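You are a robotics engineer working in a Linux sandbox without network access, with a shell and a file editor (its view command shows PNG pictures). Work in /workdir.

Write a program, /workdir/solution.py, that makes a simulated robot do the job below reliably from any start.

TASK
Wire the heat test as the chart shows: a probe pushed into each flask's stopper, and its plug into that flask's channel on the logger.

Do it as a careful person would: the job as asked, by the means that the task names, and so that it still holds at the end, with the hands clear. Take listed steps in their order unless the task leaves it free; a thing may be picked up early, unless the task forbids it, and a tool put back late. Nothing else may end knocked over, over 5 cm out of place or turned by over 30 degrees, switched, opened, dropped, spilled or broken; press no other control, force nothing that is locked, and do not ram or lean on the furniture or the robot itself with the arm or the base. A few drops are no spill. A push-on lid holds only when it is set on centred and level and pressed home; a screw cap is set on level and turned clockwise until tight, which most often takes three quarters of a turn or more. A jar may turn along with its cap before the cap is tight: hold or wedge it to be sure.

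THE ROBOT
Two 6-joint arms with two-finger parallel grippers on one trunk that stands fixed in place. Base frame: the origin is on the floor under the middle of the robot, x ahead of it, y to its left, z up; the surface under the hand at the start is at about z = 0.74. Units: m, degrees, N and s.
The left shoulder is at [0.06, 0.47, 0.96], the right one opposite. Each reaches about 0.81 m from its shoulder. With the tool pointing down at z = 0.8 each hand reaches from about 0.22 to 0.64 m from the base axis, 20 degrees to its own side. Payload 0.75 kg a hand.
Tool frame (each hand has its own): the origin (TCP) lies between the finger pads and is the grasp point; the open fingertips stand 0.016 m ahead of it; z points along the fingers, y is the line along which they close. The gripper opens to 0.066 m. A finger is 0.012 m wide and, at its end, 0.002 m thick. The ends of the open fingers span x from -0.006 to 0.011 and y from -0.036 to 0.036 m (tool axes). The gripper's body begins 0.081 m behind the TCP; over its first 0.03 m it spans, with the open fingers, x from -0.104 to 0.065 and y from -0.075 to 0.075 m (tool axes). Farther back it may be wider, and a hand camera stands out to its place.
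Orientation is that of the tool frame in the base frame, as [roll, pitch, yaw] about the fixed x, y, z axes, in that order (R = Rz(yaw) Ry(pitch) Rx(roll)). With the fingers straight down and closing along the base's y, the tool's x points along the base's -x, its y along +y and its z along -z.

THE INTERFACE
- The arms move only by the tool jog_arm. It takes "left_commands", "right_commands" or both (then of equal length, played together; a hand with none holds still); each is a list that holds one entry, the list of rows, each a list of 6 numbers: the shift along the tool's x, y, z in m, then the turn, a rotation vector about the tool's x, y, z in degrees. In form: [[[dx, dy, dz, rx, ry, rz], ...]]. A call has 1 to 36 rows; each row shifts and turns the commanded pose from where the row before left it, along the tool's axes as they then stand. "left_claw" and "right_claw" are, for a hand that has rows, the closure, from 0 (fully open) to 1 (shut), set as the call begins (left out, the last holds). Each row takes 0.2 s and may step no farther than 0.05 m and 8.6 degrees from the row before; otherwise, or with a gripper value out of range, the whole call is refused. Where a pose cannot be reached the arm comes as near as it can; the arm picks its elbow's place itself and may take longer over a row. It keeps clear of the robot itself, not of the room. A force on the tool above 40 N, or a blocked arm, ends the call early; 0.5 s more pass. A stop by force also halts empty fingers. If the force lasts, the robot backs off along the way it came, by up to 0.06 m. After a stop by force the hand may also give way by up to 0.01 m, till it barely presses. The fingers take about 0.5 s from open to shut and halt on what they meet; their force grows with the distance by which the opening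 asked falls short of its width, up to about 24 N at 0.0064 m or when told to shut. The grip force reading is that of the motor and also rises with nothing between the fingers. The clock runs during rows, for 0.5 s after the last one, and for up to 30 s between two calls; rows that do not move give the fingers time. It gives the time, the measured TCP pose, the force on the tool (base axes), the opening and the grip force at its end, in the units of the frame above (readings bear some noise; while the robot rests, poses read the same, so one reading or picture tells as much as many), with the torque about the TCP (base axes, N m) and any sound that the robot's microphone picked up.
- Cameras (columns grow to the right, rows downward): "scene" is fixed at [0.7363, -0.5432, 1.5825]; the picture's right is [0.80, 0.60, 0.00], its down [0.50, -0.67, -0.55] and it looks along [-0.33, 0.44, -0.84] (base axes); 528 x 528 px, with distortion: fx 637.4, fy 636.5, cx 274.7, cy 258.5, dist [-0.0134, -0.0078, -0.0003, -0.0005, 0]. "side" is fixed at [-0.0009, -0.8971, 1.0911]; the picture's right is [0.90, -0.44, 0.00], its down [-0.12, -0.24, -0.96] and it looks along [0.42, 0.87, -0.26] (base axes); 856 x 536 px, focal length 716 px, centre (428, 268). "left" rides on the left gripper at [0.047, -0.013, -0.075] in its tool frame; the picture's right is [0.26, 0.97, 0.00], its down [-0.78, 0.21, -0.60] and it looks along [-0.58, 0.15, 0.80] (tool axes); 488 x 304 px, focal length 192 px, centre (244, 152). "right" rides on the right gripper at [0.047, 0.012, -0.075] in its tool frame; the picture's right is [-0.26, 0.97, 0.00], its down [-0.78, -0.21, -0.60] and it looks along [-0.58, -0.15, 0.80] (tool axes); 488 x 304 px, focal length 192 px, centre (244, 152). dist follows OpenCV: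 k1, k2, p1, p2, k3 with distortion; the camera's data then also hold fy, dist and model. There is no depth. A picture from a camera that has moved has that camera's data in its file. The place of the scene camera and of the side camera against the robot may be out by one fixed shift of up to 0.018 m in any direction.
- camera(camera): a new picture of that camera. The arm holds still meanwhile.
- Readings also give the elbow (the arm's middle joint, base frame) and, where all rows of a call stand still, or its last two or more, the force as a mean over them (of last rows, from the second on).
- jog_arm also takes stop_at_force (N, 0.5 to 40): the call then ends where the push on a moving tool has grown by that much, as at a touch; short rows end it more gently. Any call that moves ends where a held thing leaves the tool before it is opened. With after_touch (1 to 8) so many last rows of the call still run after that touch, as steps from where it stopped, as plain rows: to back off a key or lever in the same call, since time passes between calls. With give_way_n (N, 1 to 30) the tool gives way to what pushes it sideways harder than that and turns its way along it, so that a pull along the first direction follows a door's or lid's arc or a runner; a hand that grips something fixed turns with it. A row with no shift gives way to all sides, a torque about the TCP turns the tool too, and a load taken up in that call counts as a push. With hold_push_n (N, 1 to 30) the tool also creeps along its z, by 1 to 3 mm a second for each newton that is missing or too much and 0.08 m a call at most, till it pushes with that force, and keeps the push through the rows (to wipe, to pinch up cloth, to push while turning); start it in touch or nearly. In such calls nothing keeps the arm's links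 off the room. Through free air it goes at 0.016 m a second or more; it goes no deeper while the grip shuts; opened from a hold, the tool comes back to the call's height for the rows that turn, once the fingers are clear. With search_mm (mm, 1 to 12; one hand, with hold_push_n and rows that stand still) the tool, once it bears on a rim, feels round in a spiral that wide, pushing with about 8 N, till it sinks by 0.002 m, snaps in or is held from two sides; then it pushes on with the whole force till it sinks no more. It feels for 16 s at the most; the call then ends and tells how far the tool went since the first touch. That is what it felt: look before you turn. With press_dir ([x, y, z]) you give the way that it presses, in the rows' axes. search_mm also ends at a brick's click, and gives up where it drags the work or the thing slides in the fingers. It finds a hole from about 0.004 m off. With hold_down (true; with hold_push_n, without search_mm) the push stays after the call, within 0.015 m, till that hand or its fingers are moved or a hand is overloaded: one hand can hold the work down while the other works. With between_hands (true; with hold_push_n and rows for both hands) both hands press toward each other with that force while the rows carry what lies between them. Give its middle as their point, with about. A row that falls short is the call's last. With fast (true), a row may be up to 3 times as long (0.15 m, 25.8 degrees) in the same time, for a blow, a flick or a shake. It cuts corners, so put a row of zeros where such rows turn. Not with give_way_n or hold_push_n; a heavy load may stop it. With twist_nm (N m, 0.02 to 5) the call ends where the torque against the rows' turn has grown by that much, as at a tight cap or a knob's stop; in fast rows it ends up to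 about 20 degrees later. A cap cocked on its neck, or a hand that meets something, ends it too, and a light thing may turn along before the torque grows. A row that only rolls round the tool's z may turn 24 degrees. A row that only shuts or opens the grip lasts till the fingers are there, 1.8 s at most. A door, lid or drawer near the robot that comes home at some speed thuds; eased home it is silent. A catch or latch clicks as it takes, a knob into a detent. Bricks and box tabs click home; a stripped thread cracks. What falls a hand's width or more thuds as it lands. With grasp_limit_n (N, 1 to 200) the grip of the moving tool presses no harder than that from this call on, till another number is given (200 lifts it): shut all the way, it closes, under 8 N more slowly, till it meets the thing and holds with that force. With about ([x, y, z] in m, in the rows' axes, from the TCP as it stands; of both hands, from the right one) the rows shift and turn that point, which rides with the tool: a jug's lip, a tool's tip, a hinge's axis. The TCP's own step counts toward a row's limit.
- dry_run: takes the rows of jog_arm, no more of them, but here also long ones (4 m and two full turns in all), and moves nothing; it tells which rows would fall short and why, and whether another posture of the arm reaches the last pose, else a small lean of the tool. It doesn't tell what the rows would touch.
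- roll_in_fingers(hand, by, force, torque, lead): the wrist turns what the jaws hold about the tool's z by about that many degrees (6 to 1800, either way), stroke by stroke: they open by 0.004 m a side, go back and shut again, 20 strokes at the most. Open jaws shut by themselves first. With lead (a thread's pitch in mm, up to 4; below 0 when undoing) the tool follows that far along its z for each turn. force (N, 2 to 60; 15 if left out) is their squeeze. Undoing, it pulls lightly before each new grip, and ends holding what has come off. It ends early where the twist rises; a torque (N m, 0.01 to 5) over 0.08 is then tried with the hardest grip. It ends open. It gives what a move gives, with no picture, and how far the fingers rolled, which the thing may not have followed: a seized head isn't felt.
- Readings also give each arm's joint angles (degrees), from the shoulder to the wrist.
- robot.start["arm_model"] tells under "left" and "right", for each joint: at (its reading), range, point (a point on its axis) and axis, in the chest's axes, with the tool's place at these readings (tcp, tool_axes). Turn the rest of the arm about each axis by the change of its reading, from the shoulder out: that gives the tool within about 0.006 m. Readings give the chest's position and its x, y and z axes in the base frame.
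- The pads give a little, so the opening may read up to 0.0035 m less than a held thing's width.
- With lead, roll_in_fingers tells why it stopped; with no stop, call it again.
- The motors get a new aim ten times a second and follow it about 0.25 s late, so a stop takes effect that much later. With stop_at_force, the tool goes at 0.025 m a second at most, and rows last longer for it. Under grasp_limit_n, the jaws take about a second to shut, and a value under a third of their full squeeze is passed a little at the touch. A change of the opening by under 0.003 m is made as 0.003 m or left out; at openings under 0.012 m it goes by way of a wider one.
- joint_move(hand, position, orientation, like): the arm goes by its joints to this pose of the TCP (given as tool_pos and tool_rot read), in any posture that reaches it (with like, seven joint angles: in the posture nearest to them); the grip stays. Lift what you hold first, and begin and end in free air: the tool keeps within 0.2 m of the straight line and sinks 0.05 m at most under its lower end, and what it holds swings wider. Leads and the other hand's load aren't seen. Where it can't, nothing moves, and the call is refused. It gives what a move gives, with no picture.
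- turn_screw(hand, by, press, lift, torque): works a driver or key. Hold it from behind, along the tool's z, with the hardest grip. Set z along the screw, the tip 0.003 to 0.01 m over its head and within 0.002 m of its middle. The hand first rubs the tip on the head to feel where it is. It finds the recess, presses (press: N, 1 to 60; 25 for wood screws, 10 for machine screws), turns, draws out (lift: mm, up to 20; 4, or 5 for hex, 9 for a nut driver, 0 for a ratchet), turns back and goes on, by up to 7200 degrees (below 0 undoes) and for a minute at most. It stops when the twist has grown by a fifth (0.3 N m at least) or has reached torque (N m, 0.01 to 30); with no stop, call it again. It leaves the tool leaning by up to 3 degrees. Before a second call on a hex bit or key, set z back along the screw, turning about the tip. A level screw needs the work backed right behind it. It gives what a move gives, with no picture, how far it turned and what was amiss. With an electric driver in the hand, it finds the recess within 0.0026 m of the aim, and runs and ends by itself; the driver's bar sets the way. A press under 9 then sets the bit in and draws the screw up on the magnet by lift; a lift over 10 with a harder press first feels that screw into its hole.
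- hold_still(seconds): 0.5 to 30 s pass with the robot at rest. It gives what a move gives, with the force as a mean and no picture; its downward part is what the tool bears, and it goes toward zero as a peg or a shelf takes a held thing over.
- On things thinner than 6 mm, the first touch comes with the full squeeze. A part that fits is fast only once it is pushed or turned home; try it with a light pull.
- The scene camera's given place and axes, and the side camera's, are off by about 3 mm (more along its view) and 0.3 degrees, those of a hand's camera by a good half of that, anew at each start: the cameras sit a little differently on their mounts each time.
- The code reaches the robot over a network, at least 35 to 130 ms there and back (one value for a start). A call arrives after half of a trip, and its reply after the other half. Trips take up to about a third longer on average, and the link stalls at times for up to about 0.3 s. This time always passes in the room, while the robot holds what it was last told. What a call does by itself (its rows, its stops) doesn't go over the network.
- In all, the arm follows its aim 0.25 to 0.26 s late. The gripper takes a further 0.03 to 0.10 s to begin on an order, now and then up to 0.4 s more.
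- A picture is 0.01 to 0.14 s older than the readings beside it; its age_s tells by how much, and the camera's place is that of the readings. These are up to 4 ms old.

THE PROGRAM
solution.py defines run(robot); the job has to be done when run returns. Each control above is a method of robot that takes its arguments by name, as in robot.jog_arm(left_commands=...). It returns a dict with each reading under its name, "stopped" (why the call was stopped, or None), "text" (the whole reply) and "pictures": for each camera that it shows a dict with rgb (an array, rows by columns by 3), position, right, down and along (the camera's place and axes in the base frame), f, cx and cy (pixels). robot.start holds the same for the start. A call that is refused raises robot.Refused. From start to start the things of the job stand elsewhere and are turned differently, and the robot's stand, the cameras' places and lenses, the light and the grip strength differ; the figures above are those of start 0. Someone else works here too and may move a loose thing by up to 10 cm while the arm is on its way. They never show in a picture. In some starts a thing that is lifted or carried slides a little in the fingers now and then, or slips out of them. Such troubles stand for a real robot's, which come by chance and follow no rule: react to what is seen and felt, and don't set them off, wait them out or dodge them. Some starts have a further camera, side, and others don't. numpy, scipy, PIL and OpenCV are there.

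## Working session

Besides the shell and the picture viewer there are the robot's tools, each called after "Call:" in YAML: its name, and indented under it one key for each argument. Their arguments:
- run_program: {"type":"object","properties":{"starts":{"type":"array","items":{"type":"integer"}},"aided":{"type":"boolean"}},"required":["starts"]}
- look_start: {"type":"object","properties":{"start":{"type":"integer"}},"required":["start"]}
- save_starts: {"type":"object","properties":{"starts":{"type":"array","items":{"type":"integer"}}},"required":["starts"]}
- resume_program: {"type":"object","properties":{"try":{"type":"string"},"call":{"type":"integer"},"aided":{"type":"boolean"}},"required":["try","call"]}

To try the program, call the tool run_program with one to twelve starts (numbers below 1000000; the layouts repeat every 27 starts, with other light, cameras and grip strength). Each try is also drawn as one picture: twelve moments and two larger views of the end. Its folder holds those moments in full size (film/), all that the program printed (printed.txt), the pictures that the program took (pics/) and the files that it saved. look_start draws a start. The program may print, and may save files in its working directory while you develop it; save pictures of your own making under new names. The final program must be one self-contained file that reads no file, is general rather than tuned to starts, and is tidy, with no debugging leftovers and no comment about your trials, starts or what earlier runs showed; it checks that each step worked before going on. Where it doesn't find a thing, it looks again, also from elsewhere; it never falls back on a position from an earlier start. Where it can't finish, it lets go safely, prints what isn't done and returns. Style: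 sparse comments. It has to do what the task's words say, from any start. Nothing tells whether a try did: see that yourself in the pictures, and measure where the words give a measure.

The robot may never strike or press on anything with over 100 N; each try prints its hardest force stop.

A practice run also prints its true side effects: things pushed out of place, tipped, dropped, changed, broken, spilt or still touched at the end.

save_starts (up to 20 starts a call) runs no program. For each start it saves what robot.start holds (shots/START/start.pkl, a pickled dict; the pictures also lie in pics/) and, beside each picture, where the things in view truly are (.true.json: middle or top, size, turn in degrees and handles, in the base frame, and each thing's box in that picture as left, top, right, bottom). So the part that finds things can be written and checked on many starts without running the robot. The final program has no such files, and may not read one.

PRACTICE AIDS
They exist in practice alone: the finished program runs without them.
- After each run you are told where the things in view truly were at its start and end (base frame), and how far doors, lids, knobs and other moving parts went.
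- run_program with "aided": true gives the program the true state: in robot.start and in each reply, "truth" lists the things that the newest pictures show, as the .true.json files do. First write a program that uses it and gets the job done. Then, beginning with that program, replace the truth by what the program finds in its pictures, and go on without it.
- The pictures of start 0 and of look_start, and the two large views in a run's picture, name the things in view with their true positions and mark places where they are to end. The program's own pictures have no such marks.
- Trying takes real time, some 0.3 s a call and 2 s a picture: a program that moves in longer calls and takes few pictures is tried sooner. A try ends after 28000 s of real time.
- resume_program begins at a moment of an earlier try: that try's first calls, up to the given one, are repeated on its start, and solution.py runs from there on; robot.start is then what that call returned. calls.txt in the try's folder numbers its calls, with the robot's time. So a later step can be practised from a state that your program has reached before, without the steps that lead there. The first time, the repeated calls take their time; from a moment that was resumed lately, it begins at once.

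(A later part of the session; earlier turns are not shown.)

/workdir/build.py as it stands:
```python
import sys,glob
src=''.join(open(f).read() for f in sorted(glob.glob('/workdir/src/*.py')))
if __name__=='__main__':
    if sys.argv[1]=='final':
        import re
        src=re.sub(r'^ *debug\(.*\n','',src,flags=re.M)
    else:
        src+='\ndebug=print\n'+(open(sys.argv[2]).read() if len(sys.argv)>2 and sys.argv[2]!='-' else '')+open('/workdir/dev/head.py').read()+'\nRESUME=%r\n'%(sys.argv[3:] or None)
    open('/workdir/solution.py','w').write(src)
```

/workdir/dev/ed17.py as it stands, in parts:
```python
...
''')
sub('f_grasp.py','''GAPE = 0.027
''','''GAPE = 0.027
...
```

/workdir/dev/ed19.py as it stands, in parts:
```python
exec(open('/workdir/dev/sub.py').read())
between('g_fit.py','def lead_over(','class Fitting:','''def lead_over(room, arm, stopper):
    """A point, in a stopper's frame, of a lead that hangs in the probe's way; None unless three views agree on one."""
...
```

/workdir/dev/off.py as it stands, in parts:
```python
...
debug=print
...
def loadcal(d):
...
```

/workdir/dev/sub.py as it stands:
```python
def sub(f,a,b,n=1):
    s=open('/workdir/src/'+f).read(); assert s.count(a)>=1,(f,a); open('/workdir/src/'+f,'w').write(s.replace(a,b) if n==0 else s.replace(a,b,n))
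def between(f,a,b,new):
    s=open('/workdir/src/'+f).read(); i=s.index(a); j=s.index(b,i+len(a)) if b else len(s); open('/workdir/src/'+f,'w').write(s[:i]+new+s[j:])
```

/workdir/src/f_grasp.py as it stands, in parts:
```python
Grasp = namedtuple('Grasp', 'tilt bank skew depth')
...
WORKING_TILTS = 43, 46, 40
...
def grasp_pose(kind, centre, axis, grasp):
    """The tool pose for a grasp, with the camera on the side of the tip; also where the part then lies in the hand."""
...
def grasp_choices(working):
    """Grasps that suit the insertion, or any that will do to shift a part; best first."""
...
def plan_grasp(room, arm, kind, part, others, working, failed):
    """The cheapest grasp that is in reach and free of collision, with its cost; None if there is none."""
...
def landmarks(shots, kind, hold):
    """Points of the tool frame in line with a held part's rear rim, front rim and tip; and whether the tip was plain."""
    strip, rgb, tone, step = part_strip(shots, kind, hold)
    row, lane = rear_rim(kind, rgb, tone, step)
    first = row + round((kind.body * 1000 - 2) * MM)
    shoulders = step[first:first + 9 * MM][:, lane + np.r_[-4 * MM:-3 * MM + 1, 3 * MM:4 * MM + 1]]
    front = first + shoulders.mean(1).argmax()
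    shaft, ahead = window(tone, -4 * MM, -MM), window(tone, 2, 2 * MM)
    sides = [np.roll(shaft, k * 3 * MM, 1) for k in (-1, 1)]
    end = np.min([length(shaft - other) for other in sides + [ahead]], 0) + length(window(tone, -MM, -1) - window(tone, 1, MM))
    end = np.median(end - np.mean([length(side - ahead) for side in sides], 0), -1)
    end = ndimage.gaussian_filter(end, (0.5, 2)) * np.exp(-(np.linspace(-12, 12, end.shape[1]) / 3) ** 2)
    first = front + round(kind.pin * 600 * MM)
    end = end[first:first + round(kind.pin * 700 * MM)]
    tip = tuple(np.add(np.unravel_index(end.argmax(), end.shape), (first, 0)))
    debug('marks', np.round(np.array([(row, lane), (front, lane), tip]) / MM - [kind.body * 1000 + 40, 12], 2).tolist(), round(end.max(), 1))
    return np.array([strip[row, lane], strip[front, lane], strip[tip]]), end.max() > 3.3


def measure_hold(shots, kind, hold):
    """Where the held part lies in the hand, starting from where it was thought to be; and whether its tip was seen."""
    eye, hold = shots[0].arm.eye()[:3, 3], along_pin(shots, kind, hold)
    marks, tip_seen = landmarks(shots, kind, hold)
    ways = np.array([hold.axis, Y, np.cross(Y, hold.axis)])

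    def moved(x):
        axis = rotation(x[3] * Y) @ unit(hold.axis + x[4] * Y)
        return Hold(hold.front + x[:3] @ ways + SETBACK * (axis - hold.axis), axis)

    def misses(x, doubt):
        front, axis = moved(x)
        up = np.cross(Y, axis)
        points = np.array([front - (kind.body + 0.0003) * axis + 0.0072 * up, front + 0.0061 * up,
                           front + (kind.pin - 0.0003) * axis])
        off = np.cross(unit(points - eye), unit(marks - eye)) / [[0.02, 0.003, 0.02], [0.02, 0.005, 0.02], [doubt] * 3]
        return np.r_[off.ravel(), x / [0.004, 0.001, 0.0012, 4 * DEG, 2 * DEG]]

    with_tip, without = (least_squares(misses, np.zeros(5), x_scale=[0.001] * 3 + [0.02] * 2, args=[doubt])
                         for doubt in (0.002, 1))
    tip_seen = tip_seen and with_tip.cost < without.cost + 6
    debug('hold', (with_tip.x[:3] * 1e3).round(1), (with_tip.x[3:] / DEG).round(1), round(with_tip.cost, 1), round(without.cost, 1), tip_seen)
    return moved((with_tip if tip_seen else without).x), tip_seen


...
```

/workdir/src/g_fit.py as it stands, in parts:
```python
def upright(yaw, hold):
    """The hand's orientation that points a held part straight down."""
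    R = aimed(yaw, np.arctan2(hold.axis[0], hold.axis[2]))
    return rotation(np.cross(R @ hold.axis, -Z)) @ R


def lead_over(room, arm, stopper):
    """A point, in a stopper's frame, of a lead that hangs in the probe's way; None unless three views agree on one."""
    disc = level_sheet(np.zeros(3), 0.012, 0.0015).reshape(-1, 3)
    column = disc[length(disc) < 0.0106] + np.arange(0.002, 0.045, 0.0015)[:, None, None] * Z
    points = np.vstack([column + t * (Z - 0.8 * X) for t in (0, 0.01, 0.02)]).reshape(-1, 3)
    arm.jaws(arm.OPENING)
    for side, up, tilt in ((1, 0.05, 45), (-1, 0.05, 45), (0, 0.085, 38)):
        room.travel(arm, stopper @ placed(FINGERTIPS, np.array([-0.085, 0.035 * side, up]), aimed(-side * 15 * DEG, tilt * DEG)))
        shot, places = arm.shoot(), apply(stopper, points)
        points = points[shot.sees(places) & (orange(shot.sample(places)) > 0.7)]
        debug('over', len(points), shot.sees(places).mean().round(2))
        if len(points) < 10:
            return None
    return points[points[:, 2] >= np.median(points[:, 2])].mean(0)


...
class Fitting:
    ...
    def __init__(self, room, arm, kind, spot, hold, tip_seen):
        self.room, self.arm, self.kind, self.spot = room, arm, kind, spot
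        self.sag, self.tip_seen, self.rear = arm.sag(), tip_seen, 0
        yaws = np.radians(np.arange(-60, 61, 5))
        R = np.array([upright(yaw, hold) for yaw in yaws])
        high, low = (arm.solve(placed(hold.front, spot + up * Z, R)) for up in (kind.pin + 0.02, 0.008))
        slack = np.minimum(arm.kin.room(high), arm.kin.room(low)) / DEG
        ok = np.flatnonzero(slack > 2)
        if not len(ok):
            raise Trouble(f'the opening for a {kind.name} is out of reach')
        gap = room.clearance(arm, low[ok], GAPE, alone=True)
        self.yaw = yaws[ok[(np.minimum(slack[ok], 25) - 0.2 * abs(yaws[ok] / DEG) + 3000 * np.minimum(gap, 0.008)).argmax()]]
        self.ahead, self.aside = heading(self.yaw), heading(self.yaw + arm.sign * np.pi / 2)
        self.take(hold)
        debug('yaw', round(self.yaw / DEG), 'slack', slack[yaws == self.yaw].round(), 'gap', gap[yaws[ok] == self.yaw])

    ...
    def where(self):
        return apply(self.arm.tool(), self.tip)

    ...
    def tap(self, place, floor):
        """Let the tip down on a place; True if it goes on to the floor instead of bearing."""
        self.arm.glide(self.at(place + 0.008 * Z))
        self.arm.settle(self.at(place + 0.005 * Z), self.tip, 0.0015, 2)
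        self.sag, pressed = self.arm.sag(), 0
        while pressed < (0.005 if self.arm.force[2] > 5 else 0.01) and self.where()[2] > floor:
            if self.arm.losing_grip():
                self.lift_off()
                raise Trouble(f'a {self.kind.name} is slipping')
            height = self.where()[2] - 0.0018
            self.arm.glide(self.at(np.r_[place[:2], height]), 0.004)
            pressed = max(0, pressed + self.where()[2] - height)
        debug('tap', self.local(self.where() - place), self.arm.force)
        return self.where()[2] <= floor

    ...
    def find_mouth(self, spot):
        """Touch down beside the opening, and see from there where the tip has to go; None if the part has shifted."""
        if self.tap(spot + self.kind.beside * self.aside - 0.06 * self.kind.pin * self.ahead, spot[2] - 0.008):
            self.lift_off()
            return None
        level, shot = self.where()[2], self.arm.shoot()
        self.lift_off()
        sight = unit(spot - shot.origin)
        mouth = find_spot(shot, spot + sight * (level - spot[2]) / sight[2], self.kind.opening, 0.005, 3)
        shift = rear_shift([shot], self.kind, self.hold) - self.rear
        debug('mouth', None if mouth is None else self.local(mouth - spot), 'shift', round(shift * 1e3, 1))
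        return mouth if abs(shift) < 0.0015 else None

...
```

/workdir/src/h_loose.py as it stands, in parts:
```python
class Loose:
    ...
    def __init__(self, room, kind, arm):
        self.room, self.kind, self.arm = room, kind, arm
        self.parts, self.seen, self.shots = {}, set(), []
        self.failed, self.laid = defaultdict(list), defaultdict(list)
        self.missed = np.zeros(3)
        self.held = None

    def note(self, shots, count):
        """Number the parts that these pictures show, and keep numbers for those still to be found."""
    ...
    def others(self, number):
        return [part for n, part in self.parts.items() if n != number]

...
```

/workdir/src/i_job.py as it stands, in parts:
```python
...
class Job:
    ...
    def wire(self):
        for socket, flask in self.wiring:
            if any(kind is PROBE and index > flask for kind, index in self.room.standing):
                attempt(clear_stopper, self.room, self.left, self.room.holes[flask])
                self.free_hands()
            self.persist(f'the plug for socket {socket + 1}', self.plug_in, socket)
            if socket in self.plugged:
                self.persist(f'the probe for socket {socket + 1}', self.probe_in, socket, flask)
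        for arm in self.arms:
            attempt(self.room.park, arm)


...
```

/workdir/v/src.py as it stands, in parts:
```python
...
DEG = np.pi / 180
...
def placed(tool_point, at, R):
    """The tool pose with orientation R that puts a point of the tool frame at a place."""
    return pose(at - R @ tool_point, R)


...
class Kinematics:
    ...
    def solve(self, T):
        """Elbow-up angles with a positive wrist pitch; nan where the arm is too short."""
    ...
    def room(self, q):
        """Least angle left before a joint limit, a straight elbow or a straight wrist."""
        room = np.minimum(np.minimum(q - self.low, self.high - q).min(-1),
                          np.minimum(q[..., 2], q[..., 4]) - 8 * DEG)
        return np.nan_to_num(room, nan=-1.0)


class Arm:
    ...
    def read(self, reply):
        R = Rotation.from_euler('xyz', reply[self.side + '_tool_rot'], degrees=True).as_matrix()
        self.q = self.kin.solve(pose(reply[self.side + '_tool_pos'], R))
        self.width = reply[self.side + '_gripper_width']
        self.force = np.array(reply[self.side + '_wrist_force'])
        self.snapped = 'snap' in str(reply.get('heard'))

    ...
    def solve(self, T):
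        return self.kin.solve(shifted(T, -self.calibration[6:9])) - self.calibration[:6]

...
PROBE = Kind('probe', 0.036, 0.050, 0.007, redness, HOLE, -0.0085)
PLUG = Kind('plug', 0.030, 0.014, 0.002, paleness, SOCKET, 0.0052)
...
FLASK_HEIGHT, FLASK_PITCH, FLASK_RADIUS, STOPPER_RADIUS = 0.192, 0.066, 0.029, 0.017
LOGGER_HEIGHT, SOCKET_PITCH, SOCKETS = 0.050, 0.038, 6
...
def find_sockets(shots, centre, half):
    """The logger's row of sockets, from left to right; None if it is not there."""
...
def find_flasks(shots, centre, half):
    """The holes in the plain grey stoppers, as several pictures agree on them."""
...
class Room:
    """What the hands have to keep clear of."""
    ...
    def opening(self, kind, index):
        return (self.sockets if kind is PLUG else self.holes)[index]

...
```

View /workdir/v/a.png

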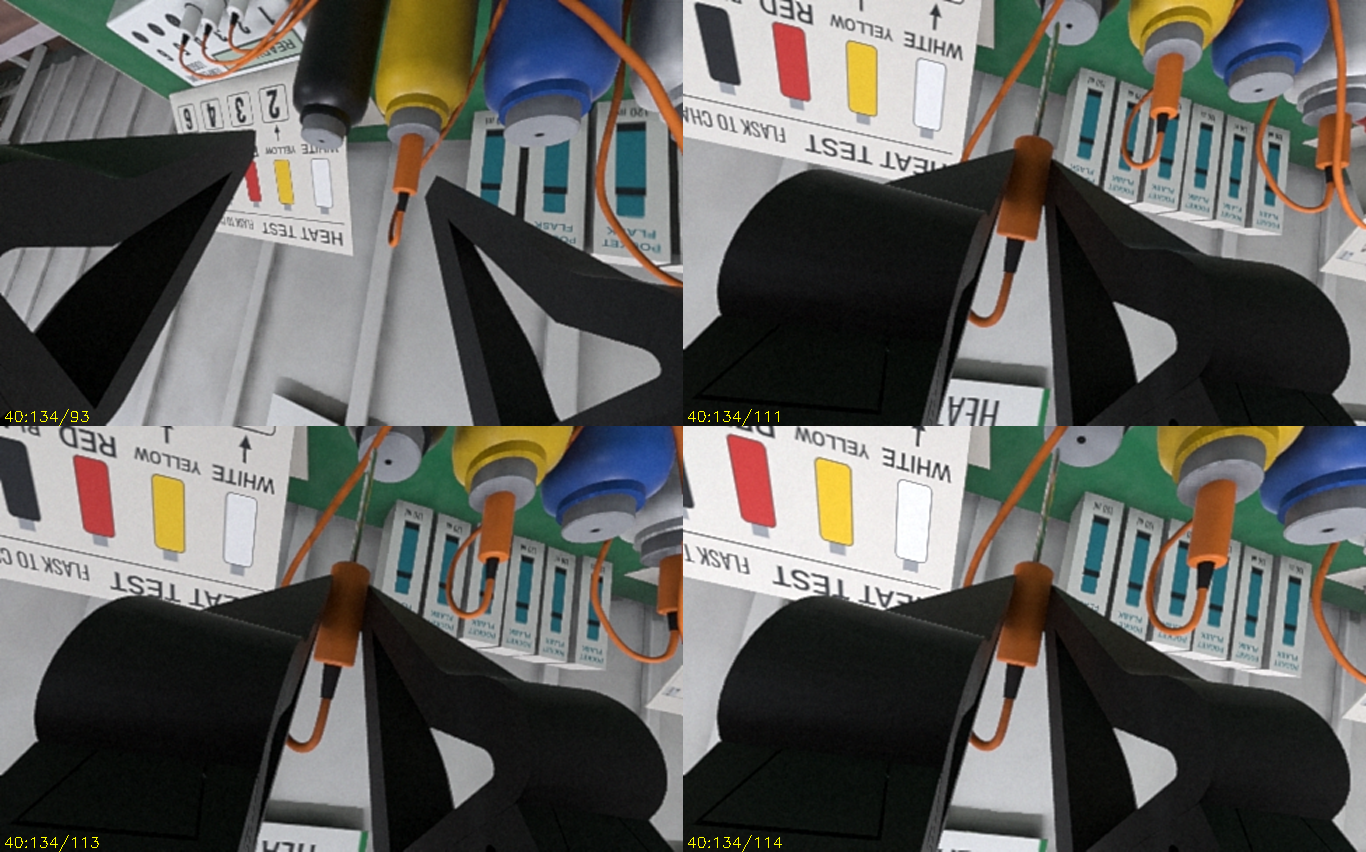

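```bash
cd /workdir; python3 dev/calls.py 40:134 600 628; cat dev/calls.py
```

```text
600 jog l 19  738 L [0.44, -0.034, 1.048] [0, -1, 0] 12.7 R [0.304, -0.417, 1.08] [2, 1, -1] 65.7  
601 jog l 4  739 L [0.494, 0.028, 1.022] [7, -10, 1] 12.7 R [0.304, -0.417, 1.08] [3, 1, -1] 65.7  
602 jog l 3  740 L [0.495, 0.028, 1.041] [1, -3, -2] 12.7 R [0.304, -0.417, 1.08] [2, 1, -1] 65.7  
603 camera {'camera': 'left'}
604 jog l 3  742 L [0.503, 0.046, 1.026] [6, -9, 0] 12.7 R [0.304, -0.417, 1.08] [2, 1, -1] 65.7  
605 camera {'camera': 'left'}
606 jog l 3  743 L [0.509, 0.028, 1.023] [-5, 9, -2] 12.7 R [0.304, -0.417, 1.08] [1, 1, -1] 65.7  
607 camera {'camera': 'left'}
608 jog l 4  745 L [0.534, 0.032, 1.01] [-6, 8, -2] 12.7 R [0.304, -0.417, 1.08] [2, 0, 0] 65.7  
609 jog l 2  746 L [0.536, 0.032, 1.001] [8, -10, 1] 12.7 R [0.304, -0.417, 1.081] [2, 1, 0] 65.7  
610 jog l 3  747 L [0.536, 0.034, 1.006] [2, -1, -4] 12.7 R [0.304, -0.417, 1.081] [1, 1, 0] 65.7  
611 jog l 1  748 L [0.535, 0.033, 1.006] [8, -11, 2] 12.7 R [0.304, -0.417, 1.081] [2, 0, 0] 65.7  
612 jog l 1  749 L [0.533, 0.035, 1.004] [8, -11, 0] 12.7 R [0.304, -0.417, 1.081] [2, 0, 0] 65.7  
613 jog l 4  750 L [0.534, 0.034, 1.009] [-6, 7, -1] 12.7 R [0.304, -0.417, 1.081] [2, 0, -1] 65.7  
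614 jog l 1  751 L [0.534, 0.033, 1.011] [-6, 8, -2] 12.7 R [0.304, -0.417, 1.081] [1, 1, 0] 65.7  
615 camera {'camera': 'left'}
616 jog l 2  752 L [0.534, 0.033, 1.014] [-3, 5, -2] 12.7 R [0.303, -0.417, 1.081] [2, 1, 0] 65.7  
617 jog l 1  753 L [0.534, 0.033, 1.022] [-7, 8, -2] 12.7 R [0.303, -0.417, 1.081] [2, 0, -1] 65.7  
618 jog l 2  754 L [0.525, 0.04, 1.011] [8, -10, 1] 12.7 R [0.303, -0.417, 1.081] [2, 1, 0] 65.7  
619 jog l 2  755 L [0.525, 0.039, 1.015] [7, -10, 0] 12.7 R [0.303, -0.417, 1.081] [1, 2, 0] 65.7  
620 jog l 1  756 L [0.524, 0.041, 1.016] [5, -8, -2] 12.7 R [0.303, -0.417, 1.081] [1, 1, -1] 65.7  
621 jog l 5  758 L [0.526, 0.041, 1.013] [2, -3, 1] 12.7 R [0.303, -0.417, 1.081] [0, 1, -1] 65.7  
622 jog l 1  758 L [0.526, 0.041, 1.011] [2, -4, 2] 12.7 R [0.303, -0.417, 1.081] [1, 0, 1] 65.7  
623 jog l 1  759 L [0.526, 0.041, 1.01] [2, -3, 2] 12.7 R [0.303, -0.417, 1.081] [1, 1, 1] 65.7  
624 jog l 1  760 L [0.526, 0.041, 1.009] [2, -2, 1] 12.7 R [0.303, -0.417, 1.082] [1, 1, 0] 65.7  
625 jog l 2  761 L [0.526, 0.043, 1.005] [2, -2, 1] 12.7 R [0.303, -0.417, 1.082] [0, 1, 0] 65.7  
626 jog l 2  762 L [0.526, 0.042, 1.002] [-5, 6, -1] 12.7 R [0.303, -0.417, 1.082] [1, 2, -1] 65.7  
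627 jog l 2  763 L [0.527, 0.041, 1.0] [4, -5, 10] 12.7 R [0.303, -0.417, 1.082] [1, 0, 0] 65.7  
628 jog l 1  764 L [0.527, 0.042, 1.001] [-4, 6, 4] 12.7 R [0.303, -0.417, 1.082] [1, 0, 0] 65.7  
# calls.py RUN:START from to
exec(open('/workdir/dev/off.py').read())
r=Replay(sys.argv[1])
for i in range(int(sys.argv[2])-1,int(sys.argv[3])):
    name,kw,rep=r.log[i]
    if isinstance(rep,str): print(i+1,name,rep); continue
    if 'left_tool_pos' not in rep: print(i+1,name,kw); continue
    side='left' if any(k.startswith('left') for k in kw) or kw.get('camera')=='left' else 'right'
    n=len(kw.get(side+'_commands',[[]])[0])
    print(i+1,name[:3],side[0],n,kw.get(side+'_claw','') and round(kw[side+'_claw'],2),round(rep['clock']),'L',np.round(rep['left_tool_pos'],3).tolist(),np.round(rep['left_wrist_force']).astype(int).tolist(),round(rep['left_gripper_width']*1e3,1),'R',np.round(rep['right_tool_pos'],3).tolist(),np.round(rep['right_wrist_force']).astype(int).tolist(),round(rep['right_gripper_width']*1e3,1),rep.get('heard') or '',rep['stopped'] or '')
```

```bash
cd /workdir; cat > dev/t61.py <<'EOF'
import glob,re,numpy as np
rows=[];taps=[]
for f in sorted(glob.glob('runs/0[34][0-9]_*/out.txt')):
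    if int(f[5:8])<33: continue
    L=open(f).read().split('\n')
    for i,l in enumerate(L):
        m=re.search(r'\] marks .*\] ([\d.-]+)$',l)
        if m and i+2<len(L) and 'tip moved' in L[i+2]:
            h=re.search(r'\] ([\d.]+) ([\d.]+) (True|False)',L[i+1]); t=re.search(r'moved ([\d.]+) (\w+) (\w+)',L[i+2])
            probe=float(re.findall(r'\[([-\d.]+), ',l)[2])>30
            rows.append((f[5:-8],l.split(']')[0],probe,float(m[1]),float(h[1])-float(h[2]),float(t[1]),t[2],t[3]))
        if '] mouth' in l:
            z=re.search(r'tap \[(.*?)\]',L[i-1]); taps.append((float(z[1].split()[2]),f[5:-8],l.split(']')[0]))
print(len(rows))
for r in rows:
    if r[4]>1.2 and r[3]>3.3 or r[5]>3: print(r[0],r[1],'probe' if r[2] else 'plug',r[3],round(r[4],1),*r[5:])
z=np.array([t[0] for t in taps]); print(len(z),np.percentile(z,[0,1,5,50,95,99,100])); print([t for t in taps if abs(t[0])>3.5])
EOF
python3 dev/t61.py
```

```text
453
033_start54 [c223 p55 plug 14.7 1.8 0.9 True True
033_start54 [c515 p101 plug 17.0 1.3 1.3 True True
033_start54 [c881 p141 probe 2.0 1.2 3.6 False True
033_start54 [c888 p144 probe 8.5 0.5 4.3 True False
033_start55 [c792 p150 probe 6.5 1.6 4.4 True True
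033_start55 [c971 p176 probe 6.7 0.2 4.0 True False
033_start61 [c324 p73 plug 18.1 1.5 0.8 True True
033_start62 [c774 p132 probe 9.3 1.0 4.1 True True
034_start63 [c505 p91 probe 5.1 1.0 3.2 True False
034_start63 [c836 p122 probe 3.5 3.3 10.2 True True
035_start111 [c333 p71 probe 2.7 0.2 3.1 False True
035_start111 [c532 p107 plug 10.3 2.1 1.3 True True
035_start59 [c152 p49 plug 4.9 9.3 1.3 False False
035_start59 [c462 p95 probe 8.8 0.3 3.7 True True
035_start59 [c949 p154 plug 4.5 1.9 3.3 True True
035_start59 [c1043 p161 probe 9.3 0.9 5.2 True True
035_start64 [c624 p110 probe 6.4 0.5 5.3 True False
035_start65 [c448 p75 probe 5.5 1.6 7.0 True True
035_start69 [c499 p94 probe 9.6 0.5 3.5 True False
035_start69 [c631 p115 probe 8.3 0.6 3.1 True False
035_start77 [c331 p75 probe 1.4 0.9 3.8 False True
035_start77 [c338 p78 probe 5.9 0.6 4.0 True False
035_start77 [c485 p105 probe 7.9 1.5 5.6 True False
035_start77 [c748 p131 probe 4.7 1.9 6.9 True True
035_start83 [c149 p47 plug 3.9 1.9 3.1 True False
035_start83 [c156 p50 plug 19.8 0.7 3.8 True True
035_start85 [c845 p148 probe 4.4 1.7 7.4 True True
036_start81 [c592 p92 probe 6.6 0.1 3.3 True True
036_start94 [c189 p69 plug 10.6 0.5 4.5 True False
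036_start94 [c650 p141 probe 4.9 0.4 3.7 True True
036_start97 [c361 p89 plug 10.0 5.1 9.0 True False
036_start97 [c521 p116 plug 11.1 4.5 8.8 True False
036_start97 [c677 p144 plug 11.4 2.3 5.3 True False
036_start97 [c1176 p224 plug 12.4 1.7 1.4 True True
039_start100 [c110 p39 plug 17.2 1.6 3.5 True True
039_start103 [c240 p50 probe 5.4 1.6 7.0 True True
039_start107 [c110 p39 plug 13.8 1.6 2.3 True True
039_start99 [c210 p50 probe 8.4 0.5 3.5 True True
040_start126 [c184 p51 probe 8.2 2.4 8.5 True True
040_start126 [c347 p77 probe 4.1 1.0 3.8 True True
040_start127 [c304 p67 probe 5.2 0.2 4.6 True True
040_start127 [c652 p113 probe 3.4 4.1 9.3 True True
040_start127 [c659 p116 probe 2.5 2.2 3.4 False True
040_start128 [c148 p52 plug 16.9 1.3 3.0 True True
040_start134 [c114 p39 plug 16.7 1.8 1.6 True True
040_start134 [c278 p62 plug 20.4 1.6 0.6 True True
040_start134 [c419 p84 plug 18.3 4.3 1.0 True True
040_start134 [c772 p136 plug 17.6 1.7 0.7 True True
410 [-2.7   -2.391 -1.8   -0.5    1.2    1.882  9.5  ]
[(9.5, '040_start134', '[c617 p114')]
```

```bash
cd /workdir; cp -r src dev/src_ctx11a; cat > dev/ed20.py <<'EOF'
exec(open('/workdir/dev/sub.py').read())
sub('f_grasp.py','''front rim and tip; and whether the tip was plain."""''','''front rim and tip; and how plain the tip was."""''')
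sub('f_grasp.py','strip[tip]]), end.max() > 3.3','strip[tip]]), end.max()')
sub('f_grasp.py','marks, tip_seen = landmarks(shots, kind, hold)','marks, plainness = landmarks(shots, kind, hold)')
sub('f_grasp.py','tip_seen = tip_seen and with_tip.cost < without.cost + 6','tip_seen = plainness > 3.3 and with_tip.cost - without.cost < min(plainness - 2, 6)')
sub('g_fit.py','pressed = max(0, pressed + self.where()[2] - height)','pressed = max(0, pressed + min(self.where()[2] - height, 0.002))')
sub('g_fit.py','return mouth if abs(shift) < 0.0015 else None','return mouth if abs(shift) < 0.0015 and level < spot[2] + 0.005 else None')
sub('g_fit.py','''def lead_over(''','''def approaches(arm, kind, spot, hold):
    """Yaws from which a held part might go into an opening, the degrees of joint travel each leaves, and its joint angles."""
    yaws = np.radians(np.arange(-60, 61, 5))
    R = np.array([upright(yaw, hold) for yaw in yaws])
    high, low = (arm.solve(placed(hold.front, spot + up * Z, R)) for up in (kind.pin + 0.02, 0.008))
    return yaws, np.minimum(arm.kin.room(high), arm.kin.room(low)) / DEG, low


def working_tilts(arm, kind, spot):
    """The tilts of grasp, best first, with which a part reaches an opening at ease."""
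    holds = {tilt: grasp_pose(kind, Z, X, Grasp(tilt * DEG, 0, 0, 0.005))[1] for tilt in (43, 46, 40)}
    return [tilt for tilt, hold in holds.items() if approaches(arm, kind, spot, hold)[1].max() > 18] or [38]


def lead_over(''')
between('g_fit.py','        yaws = np.radians(np.arange(-60, 61, 5))\n        R = np.array([upright(yaw, hold) for yaw in yaws])\n        high, low = (arm.solve(placed(hold.front, spot + up * Z, R)) for up in (kind.pin + 0.02, 0.008))\n        slack','        ok = np.flatnonzero(slack > 2)','        yaws, slack, low = approaches(arm, kind, spot, hold)\n')
EOF
cat dev/sub.py; grep -n "WORKING_TILTS\|grasp_choices\|working" src/*.py
```

```text
def sub(f,a,b,n=1):
    s=open('/workdir/src/'+f).read(); assert s.count(a)>=1,(f,a); open('/workdir/src/'+f,'w').write(s.replace(a,b) if n==0 else s.replace(a,b,n))
def between(f,a,b,new):
    s=open('/workdir/src/'+f).read(); i=s.index(a); j=s.index(b,i+len(a)) if b else len(s); open('/workdir/src/'+f,'w').write(s[:i]+new+s[j:])
src/f_grasp.py:9:WORKING_TILTS = 43, 46, 40
src/f_grasp.py:34:def grasp_choices(working):
src/f_grasp.py:36:    tilts, banks, skews = (WORKING_TILTS, (0, 8, 15, 21), (0, 6)) if working else (
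src/f_grasp.py:40:    cost = abs(rows - [tilts[0] if working else 15, 0, 0]) @ [1.5 if working else 0.3, 1.2, 1]
src/f_grasp.py:46:def plan_grasp(room, arm, kind, part, others, working, failed):
src/f_grasp.py:48:    grasps, cost = grasp_choices(working)
src/f_grasp.py:97:    working = Grasp(*(v[0] for v in grasp_choices(True)[0]))
src/f_grasp.py:98:    for way, swing, refusal in ((grasp, 0, np.inf), (working, 0, np.inf), (working, -25, 0.12), (working, 25, 0.12)):
src/h_loose.py:22:    def plan(self, number, working):
src/h_loose.py:23:        return plan_grasp(self.room, self.arm, self.kind, self.parts[number], self.others(number), working, self.failed[number])
src/h_loose.py:171:    def take(self, number, tether=None, working=True):
src/h_loose.py:175:        if self.arm.losing_grip() or (working and self.held.grasp.tilt < min(WORKING_TILTS) * DEG):
src/i_job.py:161:        probes.take(probe, plugs.where(), working=False)
```

```bash
cd /workdir; cat >> dev/ed20.py <<'EOF'
sub('g_fit.py','for tilt in (43, 46, 40)}','for tilt in WORKING_TILTS}')
sub('f_grasp.py','''def grasp_choices(working):
    """Grasps that suit the insertion, or any that will do to shift a part; best first."""
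    tilts, banks, skews = (WORKING_TILTS, (0, 8, 15, 21), (0, 6)) if working else (
        (-20, 0, 20, 35), (0, 10, 20, 28, 35), (0, 12, 24))''','''def grasp_choices(working):
    """Grasps with the tilts that suit an insertion or, if none are given, any that will do to shift a part; best first."""
    tilts, banks, skews = (working, (0, 8, 15, 21), (0, 6)) if working else (
        (-20, 0, 20, 35), (0, 10, 20, 28, 35), (0, 12, 24))''')
sub('f_grasp.py','grasp_choices(True)[0]','grasp_choices(loose.tilts)[0]')
sub('h_loose.py','''        return plan_grasp(self.room, self.arm, self.kind, self.parts[number], self.others(number), working, self.failed[number])''',
'''        return plan_grasp(self.room, self.arm, self.kind, self.parts[number], self.others(number),
                          self.tilts if working else (), self.failed[number])''')
sub('h_loose.py','''        self.held = None

    def note(''','''        self.held, self.tilts = None, WORKING_TILTS

    def prepare(self, index):
        self.tilts = working_tilts(self.arm, self.kind, self.room.opening(self.kind, index))
        debug('tilts', self.kind.name, self.tilts)

    def note(''')
sub('h_loose.py','self.held.grasp.tilt < min(WORKING_TILTS) * DEG','round(self.held.grasp.tilt / DEG) not in self.tilts')
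sub('i_job.py','''        for socket, flask in self.wiring:
''','''        for socket, flask in self.wiring:
            self.plugs.prepare(socket)
            self.probes.prepare(flask)
''')
EOF
python3 dev/ed20.py; python3 build.py dev; cat > dev/t62.py <<'EOF'
exec(open('/workdir/dev/off.py').read())
import re
for d in sorted(glob.glob('runs/040_*'))+sorted(glob.glob('runs/03[3-6]_*')):
    key='%d:%s'%(int(d[5:8]),d.split('start')[1])
    if not os.path.exists(d+'/cal.pkl') and not d.startswith('runs/040'): continue
    r,arms,shots=loadcal(key); dbg=debug; debug=lambda *a:None
    room=Room(arms)
    room.sockets=find_sockets(shots[:26], np.array([0.52, -0.08, room.table + LOGGER_HEIGHT]), (0.17, 0.42))
    holes=sorted(find_flasks(shots[:26], np.array([0.54, 0.22, room.table + FLASK_HEIGHT]), (0.16, 0.36)),key=lambda h:h[1])
    print(key,holes[0][:2].round(2),[working_tilts(arms[0],PROBE,h) for h in holes[:2]+holes[-1:]],room.sockets[0][:2].round(2),[working_tilts(arms[1],PLUG,h) for h in room.sockets[[0,1,5]]],flush=True)
    if key=='40:128':
      for tilt in (43,40,38):
        y,s,_=approaches(arms[0],PROBE,holes[0],grasp_pose(PROBE,Z,X,Grasp(tilt*DEG,0,0,0.005))[1]); print(tilt,s.round()[:13])
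      print(np.degrees(arms[0].calibration[:6]))
EOF
timeout 570 python3 dev/t62.py
```

```text
40:126 [0.5  0.09] [[43, 46, 40], [43, 46, 40], [43, 46, 40]] [ 0.45 -0.01] [[43, 46, 40], [43, 46, 40], [43, 46, 40]]
40:127 [0.5  0.08] [[43, 46, 40], [43, 46, 40], [43, 46, 40]] [ 0.45 -0.04] [[43, 46, 40], [43, 46, 40], [43, 46, 40]]
40:128 [ 0.6  -0.02] [[38], [43, 46, 40], [43, 46, 40]] [ 0.58 -0.15] [[43, 46, 40], [43, 46, 40], [43, 46, 40]]
43 [-57. -57. -57. -57. -57. -57. -57. -57. -57. -57. -57. -57. -57.]
40 [-57.   6.  10.  12.  12.  10.   6.  -5. -57. -57. -57. -57. -57.]
38 [  8.  13.  16.  18.  18.  17.  14.   8.  -5. -57. -57. -57. -57.]
[ 0.3115 -0.1525 -0.0431 -2.4032 -2.1068 -2.9678]
40:129 [0.5  0.04] [[43, 46, 40], [43, 46, 40], [43, 46, 40]] [ 0.45 -0.09] [[43, 46, 40], [43, 46, 40], [43, 46, 40]]
40:130 [0.5  0.09] [[43, 46, 40], [43, 46, 40], [43, 46, 40]] [ 0.47 -0.03] [[43, 46, 40], [43, 46, 40], [43, 46, 40]]
40:132 [0.5  0.03] [[43, 46, 40], [43, 46, 40], [43, 46, 40]] [ 0.49 -0.1 ] [[43, 46, 40], [43, 46, 40], [43, 46, 40]]
40:133 [0.54 0.14] [[43, 46, 40], [43, 46, 40], [43, 46, 40]] [0.49 0.04] [[43, 46, 40], [43, 46, 40], [43, 46, 40]]
40:134 [0.54 0.03] [[43, 46, 40], [43, 46, 40], [43, 46, 40]] [ 0.52 -0.07] [[43, 46, 40], [43, 46, 40], [43, 46, 40]]
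40:151 [0.54 0.13] [[43, 46, 40], [43, 46, 40], [43, 46, 40]] [0.49 0.03] [[43, 46, 40], [43, 46, 40], [43, 46, 40]]
35:111 [0.55 0.18] [[43, 46, 40], [43, 46, 40], [43, 46, 40]] [0.5  0.06] [[38], [43, 46, 40], [43, 46, 40]]
35:59 [0.54 0.08] [[43, 46, 40], [43, 46, 40], [43, 46, 40]] [ 0.52 -0.04] [[43, 46, 40], [43, 46, 40], [43, 46, 40]]
35:64 [0.49 0.14] [[43, 46, 40], [43, 46, 40], [43, 46, 40]] [0.48 0.05] [[43, 46, 40], [43, 46, 40], [43, 46, 40]]
35:65 [0.55 0.08] [[43, 46, 40], [43, 46, 40], [43, 46, 40]] [ 0.53 -0.  ] [[43, 46, 40], [43, 46, 40], [43, 46, 40]]
35:74 [ 0.6  -0.02] [[38], [43, 46, 40], [43, 46, 40]] [ 0.58 -0.15] [[43, 46, 40], [43, 46, 40], [43, 46, 40]]
35:77 [0.5  0.19] [[43, 46, 40], [43, 46, 40], [43, 46, 40]] [0.46 0.08] [[43, 46], [43, 46, 40], [43, 46, 40]]
35:83 [0.54 0.09] [[43, 46, 40], [43, 46, 40], [43, 46, 40]] [ 0.52 -0.01] [[43, 46, 40], [43, 46, 40], [43, 46, 40]]
35:93 [0.5  0.13] [[43, 46, 40], [43, 46, 40], [43, 46, 40]] [0.45 0.01] [[43, 46, 40], [43, 46, 40], [43, 46, 40]]
36:81 [ 0.54 -0.02] [[43, 46, 40], [43, 46, 40], [43, 46, 40]] [ 0.51 -0.1 ] [[43, 46, 40], [43, 46, 40], [43, 46, 40]]
36:87 [0.54 0.14] [[43, 46, 40], [43, 46, 40], [43, 46, 40]] [0.5  0.04] [[43, 46, 40], [43, 46, 40], [43, 46, 40]]
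36:89 [ 0.54 -0.02] [[43, 46, 40], [43, 46, 40], [43, 46, 40]] [ 0.53 -0.14] [[43, 46, 40], [43, 46, 40], [43, 46, 40]]
36:94 [0.55 0.02] [[43, 46, 40], [43, 46, 40], [43, 46, 40]] [ 0.53 -0.03] [[43, 46, 40], [43, 46, 40], [43, 46, 40]]
36:95 [0.5  0.03] [[43, 46, 40], [43, 46, 40], [43, 46, 40]] [ 0.49 -0.06] [[43, 46, 40], [43, 46, 40], [43, 46, 40]]
36:97 [0.54 0.13] [[43, 46, 40], [43, 46, 40], [43, 46, 40]] [0.49 0.03] [[43, 46, 40], [43, 46, 40], [43, 46, 40]]
36:98 [0.54 0.04] [[43, 46, 40], [43, 46, 40], [43, 46, 40]] [ 0.51 -0.05] [[43, 46, 40], [43, 46, 40], [43, 46, 40]]
```

```bash
cd /workdir; cat > dev/t63.py <<'EOF'
exec(open('/workdir/dev/off.py').read())
for key,spot in (('35:111',[0.5,0.06,0.79]),('35:77',[0.46,0.08,0.79]),('40:133',[0.49,0.04,0.79])):
    r,arms,shots=loadcal(key)
    for tilt in (46,43,40,38):
        y,s,low=approaches(arms[1],PLUG,np.array(spot),grasp_pose(PLUG,Z,X,Grasp(tilt*DEG,0,0,0.005))[1]); print(key,tilt,s.round()[8:].astype(int),(low[s.argmax()]/DEG).round())
EOF
python3 dev/t63.py; grep -h "\] yaw" runs/035_start111/out.txt runs/035_start77/out.txt runs/040_start133/out.txt | cut -c1-80 | head -40
```

```text
35:111 46 [-57 -57 -57 -57  -8   3   7  10  12  14  15  16  15  13  12  12  15] [ 54. -25.  51. -30.  26.  42.]
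35:111 43 [-57 -57 -57 -57  -3   4   8  10  13  15  16  14  10   7   6   7  10] [ 56. -25.  51. -43.  27.  59.]
35:111 40 [-57 -57 -57 -57  -1   4   8  11  13  15  16  11   7   3   1   2   6] [ 56. -25.  54. -53.  25.  69.]
35:111 38 [-57 -57 -57 -57  -1   5   8  11  13  15  15  10   5   0  -3   0   4] [ 56. -25.  56. -61.  23.  77.]
35:77 46 [-57 -57 -57 -57 -57   3   7  11  13  15  17  18  18  15  13  12  13] [ 59. -28.  55. -37.  26.  42.]
35:77 43 [-57 -57 -57 -57  -3   4   8  11  14  16  17  19  14  10   8   7   8] [ 60. -27.  56. -52.  27.  60.]
35:77 40 [-57 -57 -57 -57  -2   4   8  12  14  16  18  17  11   7   3   2   4] [ 62. -26.  56. -64.  30.  76.]
35:77 38 [-57 -57 -57 -57  -1   5   9  12  14  16  18  16  10   5   0  -2   2] [ 62. -26.  57. -70.  29.  83.]
40:133 46 [-57 -57 -57   3   7  11  14  16  18  19  17  12   9   6   5   6   9] [ 56. -28.  55. -42.  29.  63.]
40:133 43 [-57 -57  -5   3   8  11  14  16  18  19  14   9   5   1   0   2   5] [ 56. -28.  58. -51.  27.  71.]
40:133 40 [-57 -57  -4   4   8  11  14  16  18  18  12   7   2  -3  -5  -3   2] [ 58. -27.  57. -60.  31.  83.]
40:133 38 [-57 -57  -3   4   8  11  14  16  18  17  12   6   1  -4  -9  -4   1] [ 58. -27.  59. -65.  31.  89.]
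[c103 p36] yaw 30 slack [15.] gap [0.0117]
[c177 p45] yaw 15 slack [25.] gap [0.0126]
[c253 p59] yaw 25 slack [20.] gap [0.013]
[c325 p68] yaw 0 slack [25.] gap [0.0129]
[c405 p83] yaw 15 slack [23.] gap [0.0101]
[c500 p101] yaw 25 slack [24.] gap [0.0116]
[c574 p110] yaw 25 slack [28.] gap [0.0136]
[c711 p124] yaw 10 slack [25.] gap [0.0126]
[c785 p133] yaw 0 slack [32.] gap [0.0135]
[c874 p144] yaw 0 slack [34.] gap [0.0123]
[c936 p153] yaw 10 slack [28.] gap [0.0136]
[c104 p39] yaw 35 slack [18.] gap [0.0111]
[c186 p51] yaw 15 slack [24.] gap [0.0123]
[c253 p63] yaw 20 slack [24.] gap [0.011]
[c323 p72] yaw 5 slack [27.] gap [0.0134]
[c397 p87] yaw 15 slack [28.] gap [0.0085]
[c463 p96] yaw 25 slack [24.] gap [0.0128]
[c547 p115] yaw 15 slack [26.] gap [0.0081]
[c661 p124] yaw 0 slack [30.] gap [0.0132]
[c833 p145] yaw 0 slack [31.] gap [0.0075]
[c897 p154] yaw 10 slack [25.] gap [0.0126]
[c78 p34] yaw 20 slack [18.] gap [0.01]
[c134 p45] yaw 20 slack [18.] gap [0.0095]
[c224 p57] yaw 15 slack [26.] gap [0.012]
[c299 p70] yaw 15 slack [23.] gap [0.0109]
[c384 p82] yaw 0 slack [26.] gap [0.0128]
[c464 p94] yaw 5 slack [25.] gap [0.0087]
[c529 p103] yaw 20 slack [24.] gap [0.0128]
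[c603 p116] yaw 5 slack [26.] gap [0.0083]
[c669 p126] yaw 0 slack [34.] gap [0.0121]
[c756 p143] yaw 0 slack [26.] gap [0.0102]
[c823 p152] yaw 5 slack [24.] gap [0.0117]
```

```bash
cd /workdir; cat > dev/ed21.py <<'EOF'
exec(open('/workdir/dev/sub.py').read())
between('g_fit.py','    holds = {tilt: grasp_pose(kind, Z, X','\n\ndef lead_over','''    slack = {tilt: approaches(arm, kind, spot, grasp_pose(kind, Z, X, Grasp(tilt * DEG, 0, 0, 0.005))[1])[1].max()
             for tilt in WORKING_TILTS + (38,)}
    return [tilt for tilt in slack if slack[tilt] > min(17, max(slack.values()) - 3)][:3]
''')
EOF
python3 dev/ed21.py; python3 build.py dev; timeout 570 python3 dev/t62.py | sed 's/\[43, 46, 40\]/./g'
```

```text
40:126 [0.5  0.09] [., ., .] [ 0.45 -0.01] [., ., .]
40:127 [0.5  0.08] [., ., .] [ 0.45 -0.04] [., ., .]
40:128 [ 0.6  -0.02] [[38], ., .] [ 0.58 -0.15] [., ., .]
43 [-57. -57. -57. -57. -57. -57. -57. -57. -57. -57. -57. -57. -57.]
40 [-57.   6.  10.  12.  12.  10.   6.  -5. -57. -57. -57. -57. -57.]
38 [  8.  13.  16.  18.  18.  17.  14.   8.  -5. -57. -57. -57. -57.]
[ 0.3115 -0.1525 -0.0431 -2.4032 -2.1068 -2.9678]
40:129 [0.5  0.04] [., ., .] [ 0.45 -0.09] [., ., .]
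40:130 [0.5  0.09] [., ., .] [ 0.47 -0.03] [., ., .]
40:132 [0.5  0.03] [., ., .] [ 0.49 -0.1 ] [., ., .]
40:133 [0.54 0.14] [., ., .] [0.49 0.04] [., ., .]
40:134 [0.54 0.03] [., ., .] [ 0.52 -0.07] [., ., .]
40:151 [0.54 0.13] [., ., .] [0.49 0.03] [., ., .]
35:111 [0.55 0.18] [., ., .] [0.5  0.06] [., ., .]
35:59 [0.54 0.08] [., ., .] [ 0.52 -0.04] [., ., .]
35:64 [0.49 0.14] [., ., .] [0.48 0.05] [., ., .]
35:65 [0.55 0.08] [., ., .] [ 0.53 -0.  ] [., ., .]
35:74 [ 0.6  -0.02] [[38], ., .] [ 0.58 -0.15] [., ., .]
35:77 [0.5  0.19] [., ., .] [0.46 0.08] [., ., .]
35:83 [0.54 0.09] [., ., .] [ 0.52 -0.01] [., ., .]
35:93 [0.5  0.13] [., ., .] [0.45 0.01] [., ., .]
36:81 [ 0.54 -0.02] [., ., .] [ 0.51 -0.1 ] [., ., .]
36:87 [0.54 0.14] [., ., .] [0.5  0.04] [., ., .]
36:89 [ 0.54 -0.02] [., ., .] [ 0.53 -0.14] [., ., .]
36:94 [0.55 0.02] [., ., .] [ 0.53 -0.03] [., ., .]
36:95 [0.5  0.03] [., ., .] [ 0.49 -0.06] [., ., .]
36:97 [0.54 0.13] [., ., .] [0.49 0.03] [., ., .]
36:98 [0.54 0.04] [., ., .] [ 0.51 -0.05] [., ., .]
```

Call:
run_program:
  starts: [155,182,86]

```text
start 155: the program ran to its end; ended at 2109 s after 1316 calls; force stops 8, the hardest at 50 N; side effects: none; picture: runs/041_start155/film.png
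truly, at the start (base frame, m): probe lead middle [0.311, -0.024, 0.743]; temperature probe middle [0.304, 0.32, 0.747], turned 1.0 degrees; logger plug middle [0.312, -0.347, 0.747], turned -179.0 degrees; probe lead middle [0.364, -0.131, 0.743]; temperature probe middle [0.36, 0.201, 0.747], turned 0.0 degrees; logger plug middle [0.364, -0.442, 0.747], turned -180.0 degrees; probe lead middle [0.395, -0.019, 0.743]; temperature probe middle [0.375, 0.324, 0.747], turned 3.0 degrees; logger plug middle [0.41, -0.342, 0.747], turned -177.0 degrees; probe lead middle [0.516, -0.186, 0.743]; temperature probe middle [0.532, 0.146, 0.747], turned -3.0 degrees; logger plug middle [0.497, -0.496, 0.747], turned 177.0 degrees; probe lead middle [0.499, -0.076, 0.743]; temperature probe middle [0.506, 0.268, 0.747], turned -2.0 degrees; logger plug middle [0.486, -0.399, 0.747], turned 178.0 degrees; test flask middle [0.595, 0.052, 0.839], turned -90.0 degrees
truly, at the end (base frame, m): probe lead middle [0.587, -0.061, 0.863]; temperature probe middle [0.595, -0.014, 0.931], turned -6.0 degrees; logger plug middle [0.563, -0.226, 0.804], turned -128.0 degrees; probe lead middle [0.574, 0.043, 0.879]; temperature probe middle [0.595, 0.25, 0.931], turned 24.0 degrees; logger plug middle [0.564, -0.188, 0.804], turned 150.0 degrees; probe lead middle [0.542, 0.027, 0.826]; temperature probe middle [0.596, 0.051, 0.931], turned -120.0 degrees; logger plug middle [0.565, -0.15, 0.804], turned 174.0 degrees; probe lead middle [0.438, -0.237, 0.758]; temperature probe middle [0.544, 0.006, 0.747], turned -30.0 degrees; logger plug middle [0.354, -0.339, 0.748], turned -175.0 degrees; probe lead middle [0.572, 0.047, 0.835]; temperature probe middle [0.595, 0.184, 0.931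], turned -3.0 degrees; logger plug middle [0.566, -0.112, 0.804], turned 155.0 degrees; flask cup middle [0.44, 0.485, 0.76], turned -90.0 degrees
[c106 p40] Trying again with the plug for socket 1: the fingers did not close on a probe alone.
[c481 p109] Trying again with the plug for socket 3: the fingers did not close on a probe alone.
[c536 p118] Trying again with the plug for socket 3: a plug is not where it was.
[c537 p118] Trying again with the plug for socket 3: the left arm was stopped (stopped in row 1 (left hand): the force on the tool
[c570 p129] Trying again with the plug for socket 3: the left arm was stopped (stopped in row 5 (left hand): the force on the tool
[c610 p140] Trying again with the plug for socket 3: the left arm was stopped (stopped in row 6 (left hand): the force on the tool
[c643 p148] Trying again with the

start 182: the program ran to its end; ended at 2194 s after 1500 calls; force stops 0; side effects: none; picture: runs/041_start182/film.png
truly, at the start (base frame, m): probe lead middle [0.311, -0.024, 0.743]; temperature probe middle [0.304, 0.32, 0.747], turned 1.0 degrees; logger plug middle [0.312, -0.347, 0.747], turned -179.0 degrees; probe lead middle [0.364, -0.131, 0.743]; temperature probe middle [0.36, 0.201, 0.747], turned 0.0 degrees; logger plug middle [0.364, -0.442, 0.747], turned -180.0 degrees; probe lead middle [0.395, -0.019, 0.743]; temperature probe middle [0.375, 0.324, 0.747], turned 3.0 degrees; logger plug middle [0.41, -0.342, 0.747], turned -177.0 degrees; probe lead middle [0.516, -0.186, 0.743]; temperature probe middle [0.532, 0.146, 0.747], turned -3.0 degrees; logger plug middle [0.497, -0.496, 0.747], turned 177.0 degrees; probe lead middle [0.499, -0.076, 0.743]; temperature probe middle [0.506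, 0.268, 0.747], turned -2.0 degrees; logger plug middle [0.486, -0.399, 0.747], turned 178.0 degrees; temperature logger middle [0.611, -0.241, 0.765], turned -90.0 degrees
truly, at the end (base frame, m): probe lead middle [0.576, -0.047, 0.885]; temperature probe middle [0.594, -0.014, 0.931], turned 37.0 degrees; logger plug middle [0.578, -0.26, 0.804], turned -140.0 degrees; probe lead middle [0.575, 0.025, 0.894]; temperature probe middle [0.595, 0.25, 0.931], turned -4.0 degrees; logger plug middle [0.578, -0.222, 0.804], turned -102.0 degrees; probe lead middle [0.551, -0.023, 0.835]; temperature probe middle [0.595, 0.052, 0.931], turned -9.0 degrees; logger plug middle [0.578, -0.184, 0.804], turned 164.0 degrees; probe lead middle [0.497, -0.28, 0.744]; temperature probe middle [0.535, -0.003, 0.748], turned -24.0 degrees; logger plug middle [0.333, -0.359, 0.747], turned -65.0 degrees; probe lead middle [0.553, 0.033, 0.835]; temperature probe middle [0.595, 0.184, 0.931], turned -24.0 degrees; logger plug middle [0.578, -0.146, 0.804], turned -165.0 degrees; test flask middle [0.595, 0.118, 0.839], turned -91.0 degrees
[c102 p41] Trying again with the plug for socket 1: the fingers did not close on a probe alone.
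[c484 p116] Trying again with the plug for socket 3: a probe was not found.
[c843 p188] Trying again with the plug for socket 4: a probe was not found.
[c1150 p245] Trying again with the probe for socket 4: a probe did not find its opening.
[c1299 p266] Trying again with the probe for socket 4: a probe did not find its opening.
[c1454 p305] Trying again with the plug for socket 6: a probe is not where it was.
[c1500 p321] Traceback (most recent call last):

start 86: the program ran to its end; ended at 1329 s after 1033 calls; force stops 0; side effects: none; picture: runs/041_start86/film.png
truly, at the start (base frame, m): probe lead middle [0.262, 0.08, 0.743]; temperature probe middle [0.262, 0.424, 0.747], turned 0.0 degrees; logger plug middle [0.257, -0.243, 0.747], turned 180.0 degrees; probe lead middle [0.284, -0.027, 0.743]; temperature probe middle [0.301, 0.305, 0.747], turned -3.0 degrees; logger plug middle [0.266, -0.337, 0.747], turned 177.0 degrees; probe lead middle [0.361, 0.045, 0.743]; temperature probe middle [0.361, 0.389, 0.747], turned 0.0 degrees; logger plug middle [0.359, -0.278, 0.747], turned 180.0 degrees; probe lead middle [0.401, 0.071, 0.743]; temperature probe middle [0.4, 0.403, 0.747], turned 0.0 degrees; logger plug middle [0.399, -0.24, 0.747], turned 180.0 degrees; probe lead middle [0.485, -0.004, 0.742]; temperature probe middle [0.459, 0.339, 0.747], turned 4.0 degrees; logger plug middle [0.502, -0.327, 0.747], turned -176.0 degrees; test flask middle [0.545, 0.152, 0.839], turned -90.0 degrees
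truly, at the end (base frame, m): probe lead middle [0.509, 0.2, 0.853]; temperature probe middle [0.545, 0.349, 0.931], turned 37.0 degrees; logger plug middle [0.522, -0.001, 0.804], turned 166.0 degrees; probe lead middle [0.518, 0.115, 0.847]; temperature probe middle [0.545, 0.152, 0.931], turned 22.0 degrees; logger plug middle [0.56, 0.003, 0.804], turned 172.0 degrees; probe lead middle [0.508, 0.122, 0.853]; temperature probe middle [0.545, 0.218, 0.931], turned 65.0 degrees; logger plug middle [0.409, -0.013, 0.804], turned 68.0 degrees; probe lead middle [0.548, 0.136, 0.861]; temperature probe middle [0.545, 0.284, 0.931], turned 22.0 degrees; logger plug middle [0.598, 0.007, 0.804], turned 89.0 degrees; probe lead middle [0.507, 0.065, 0.85]; temperature probe middle [0.545, 0.086, 0.931], turned 110.0 degrees; logger plug middle [0.485, -0.005, 0.804], turned 111.0 degrees; test flask middle [0.545, 0.349, 0.839], turned -91.0 degrees
[c115 p40] Trying again with the plug for socket 1: a probe is not where it was.
[c338 p80] Trying again with the plug for socket 2: the logger has moved.
[c873 p162] Trying again with the plug for socket 6: the logger has moved.
[c1033 p184] All leads are wired as the chart shows.
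```

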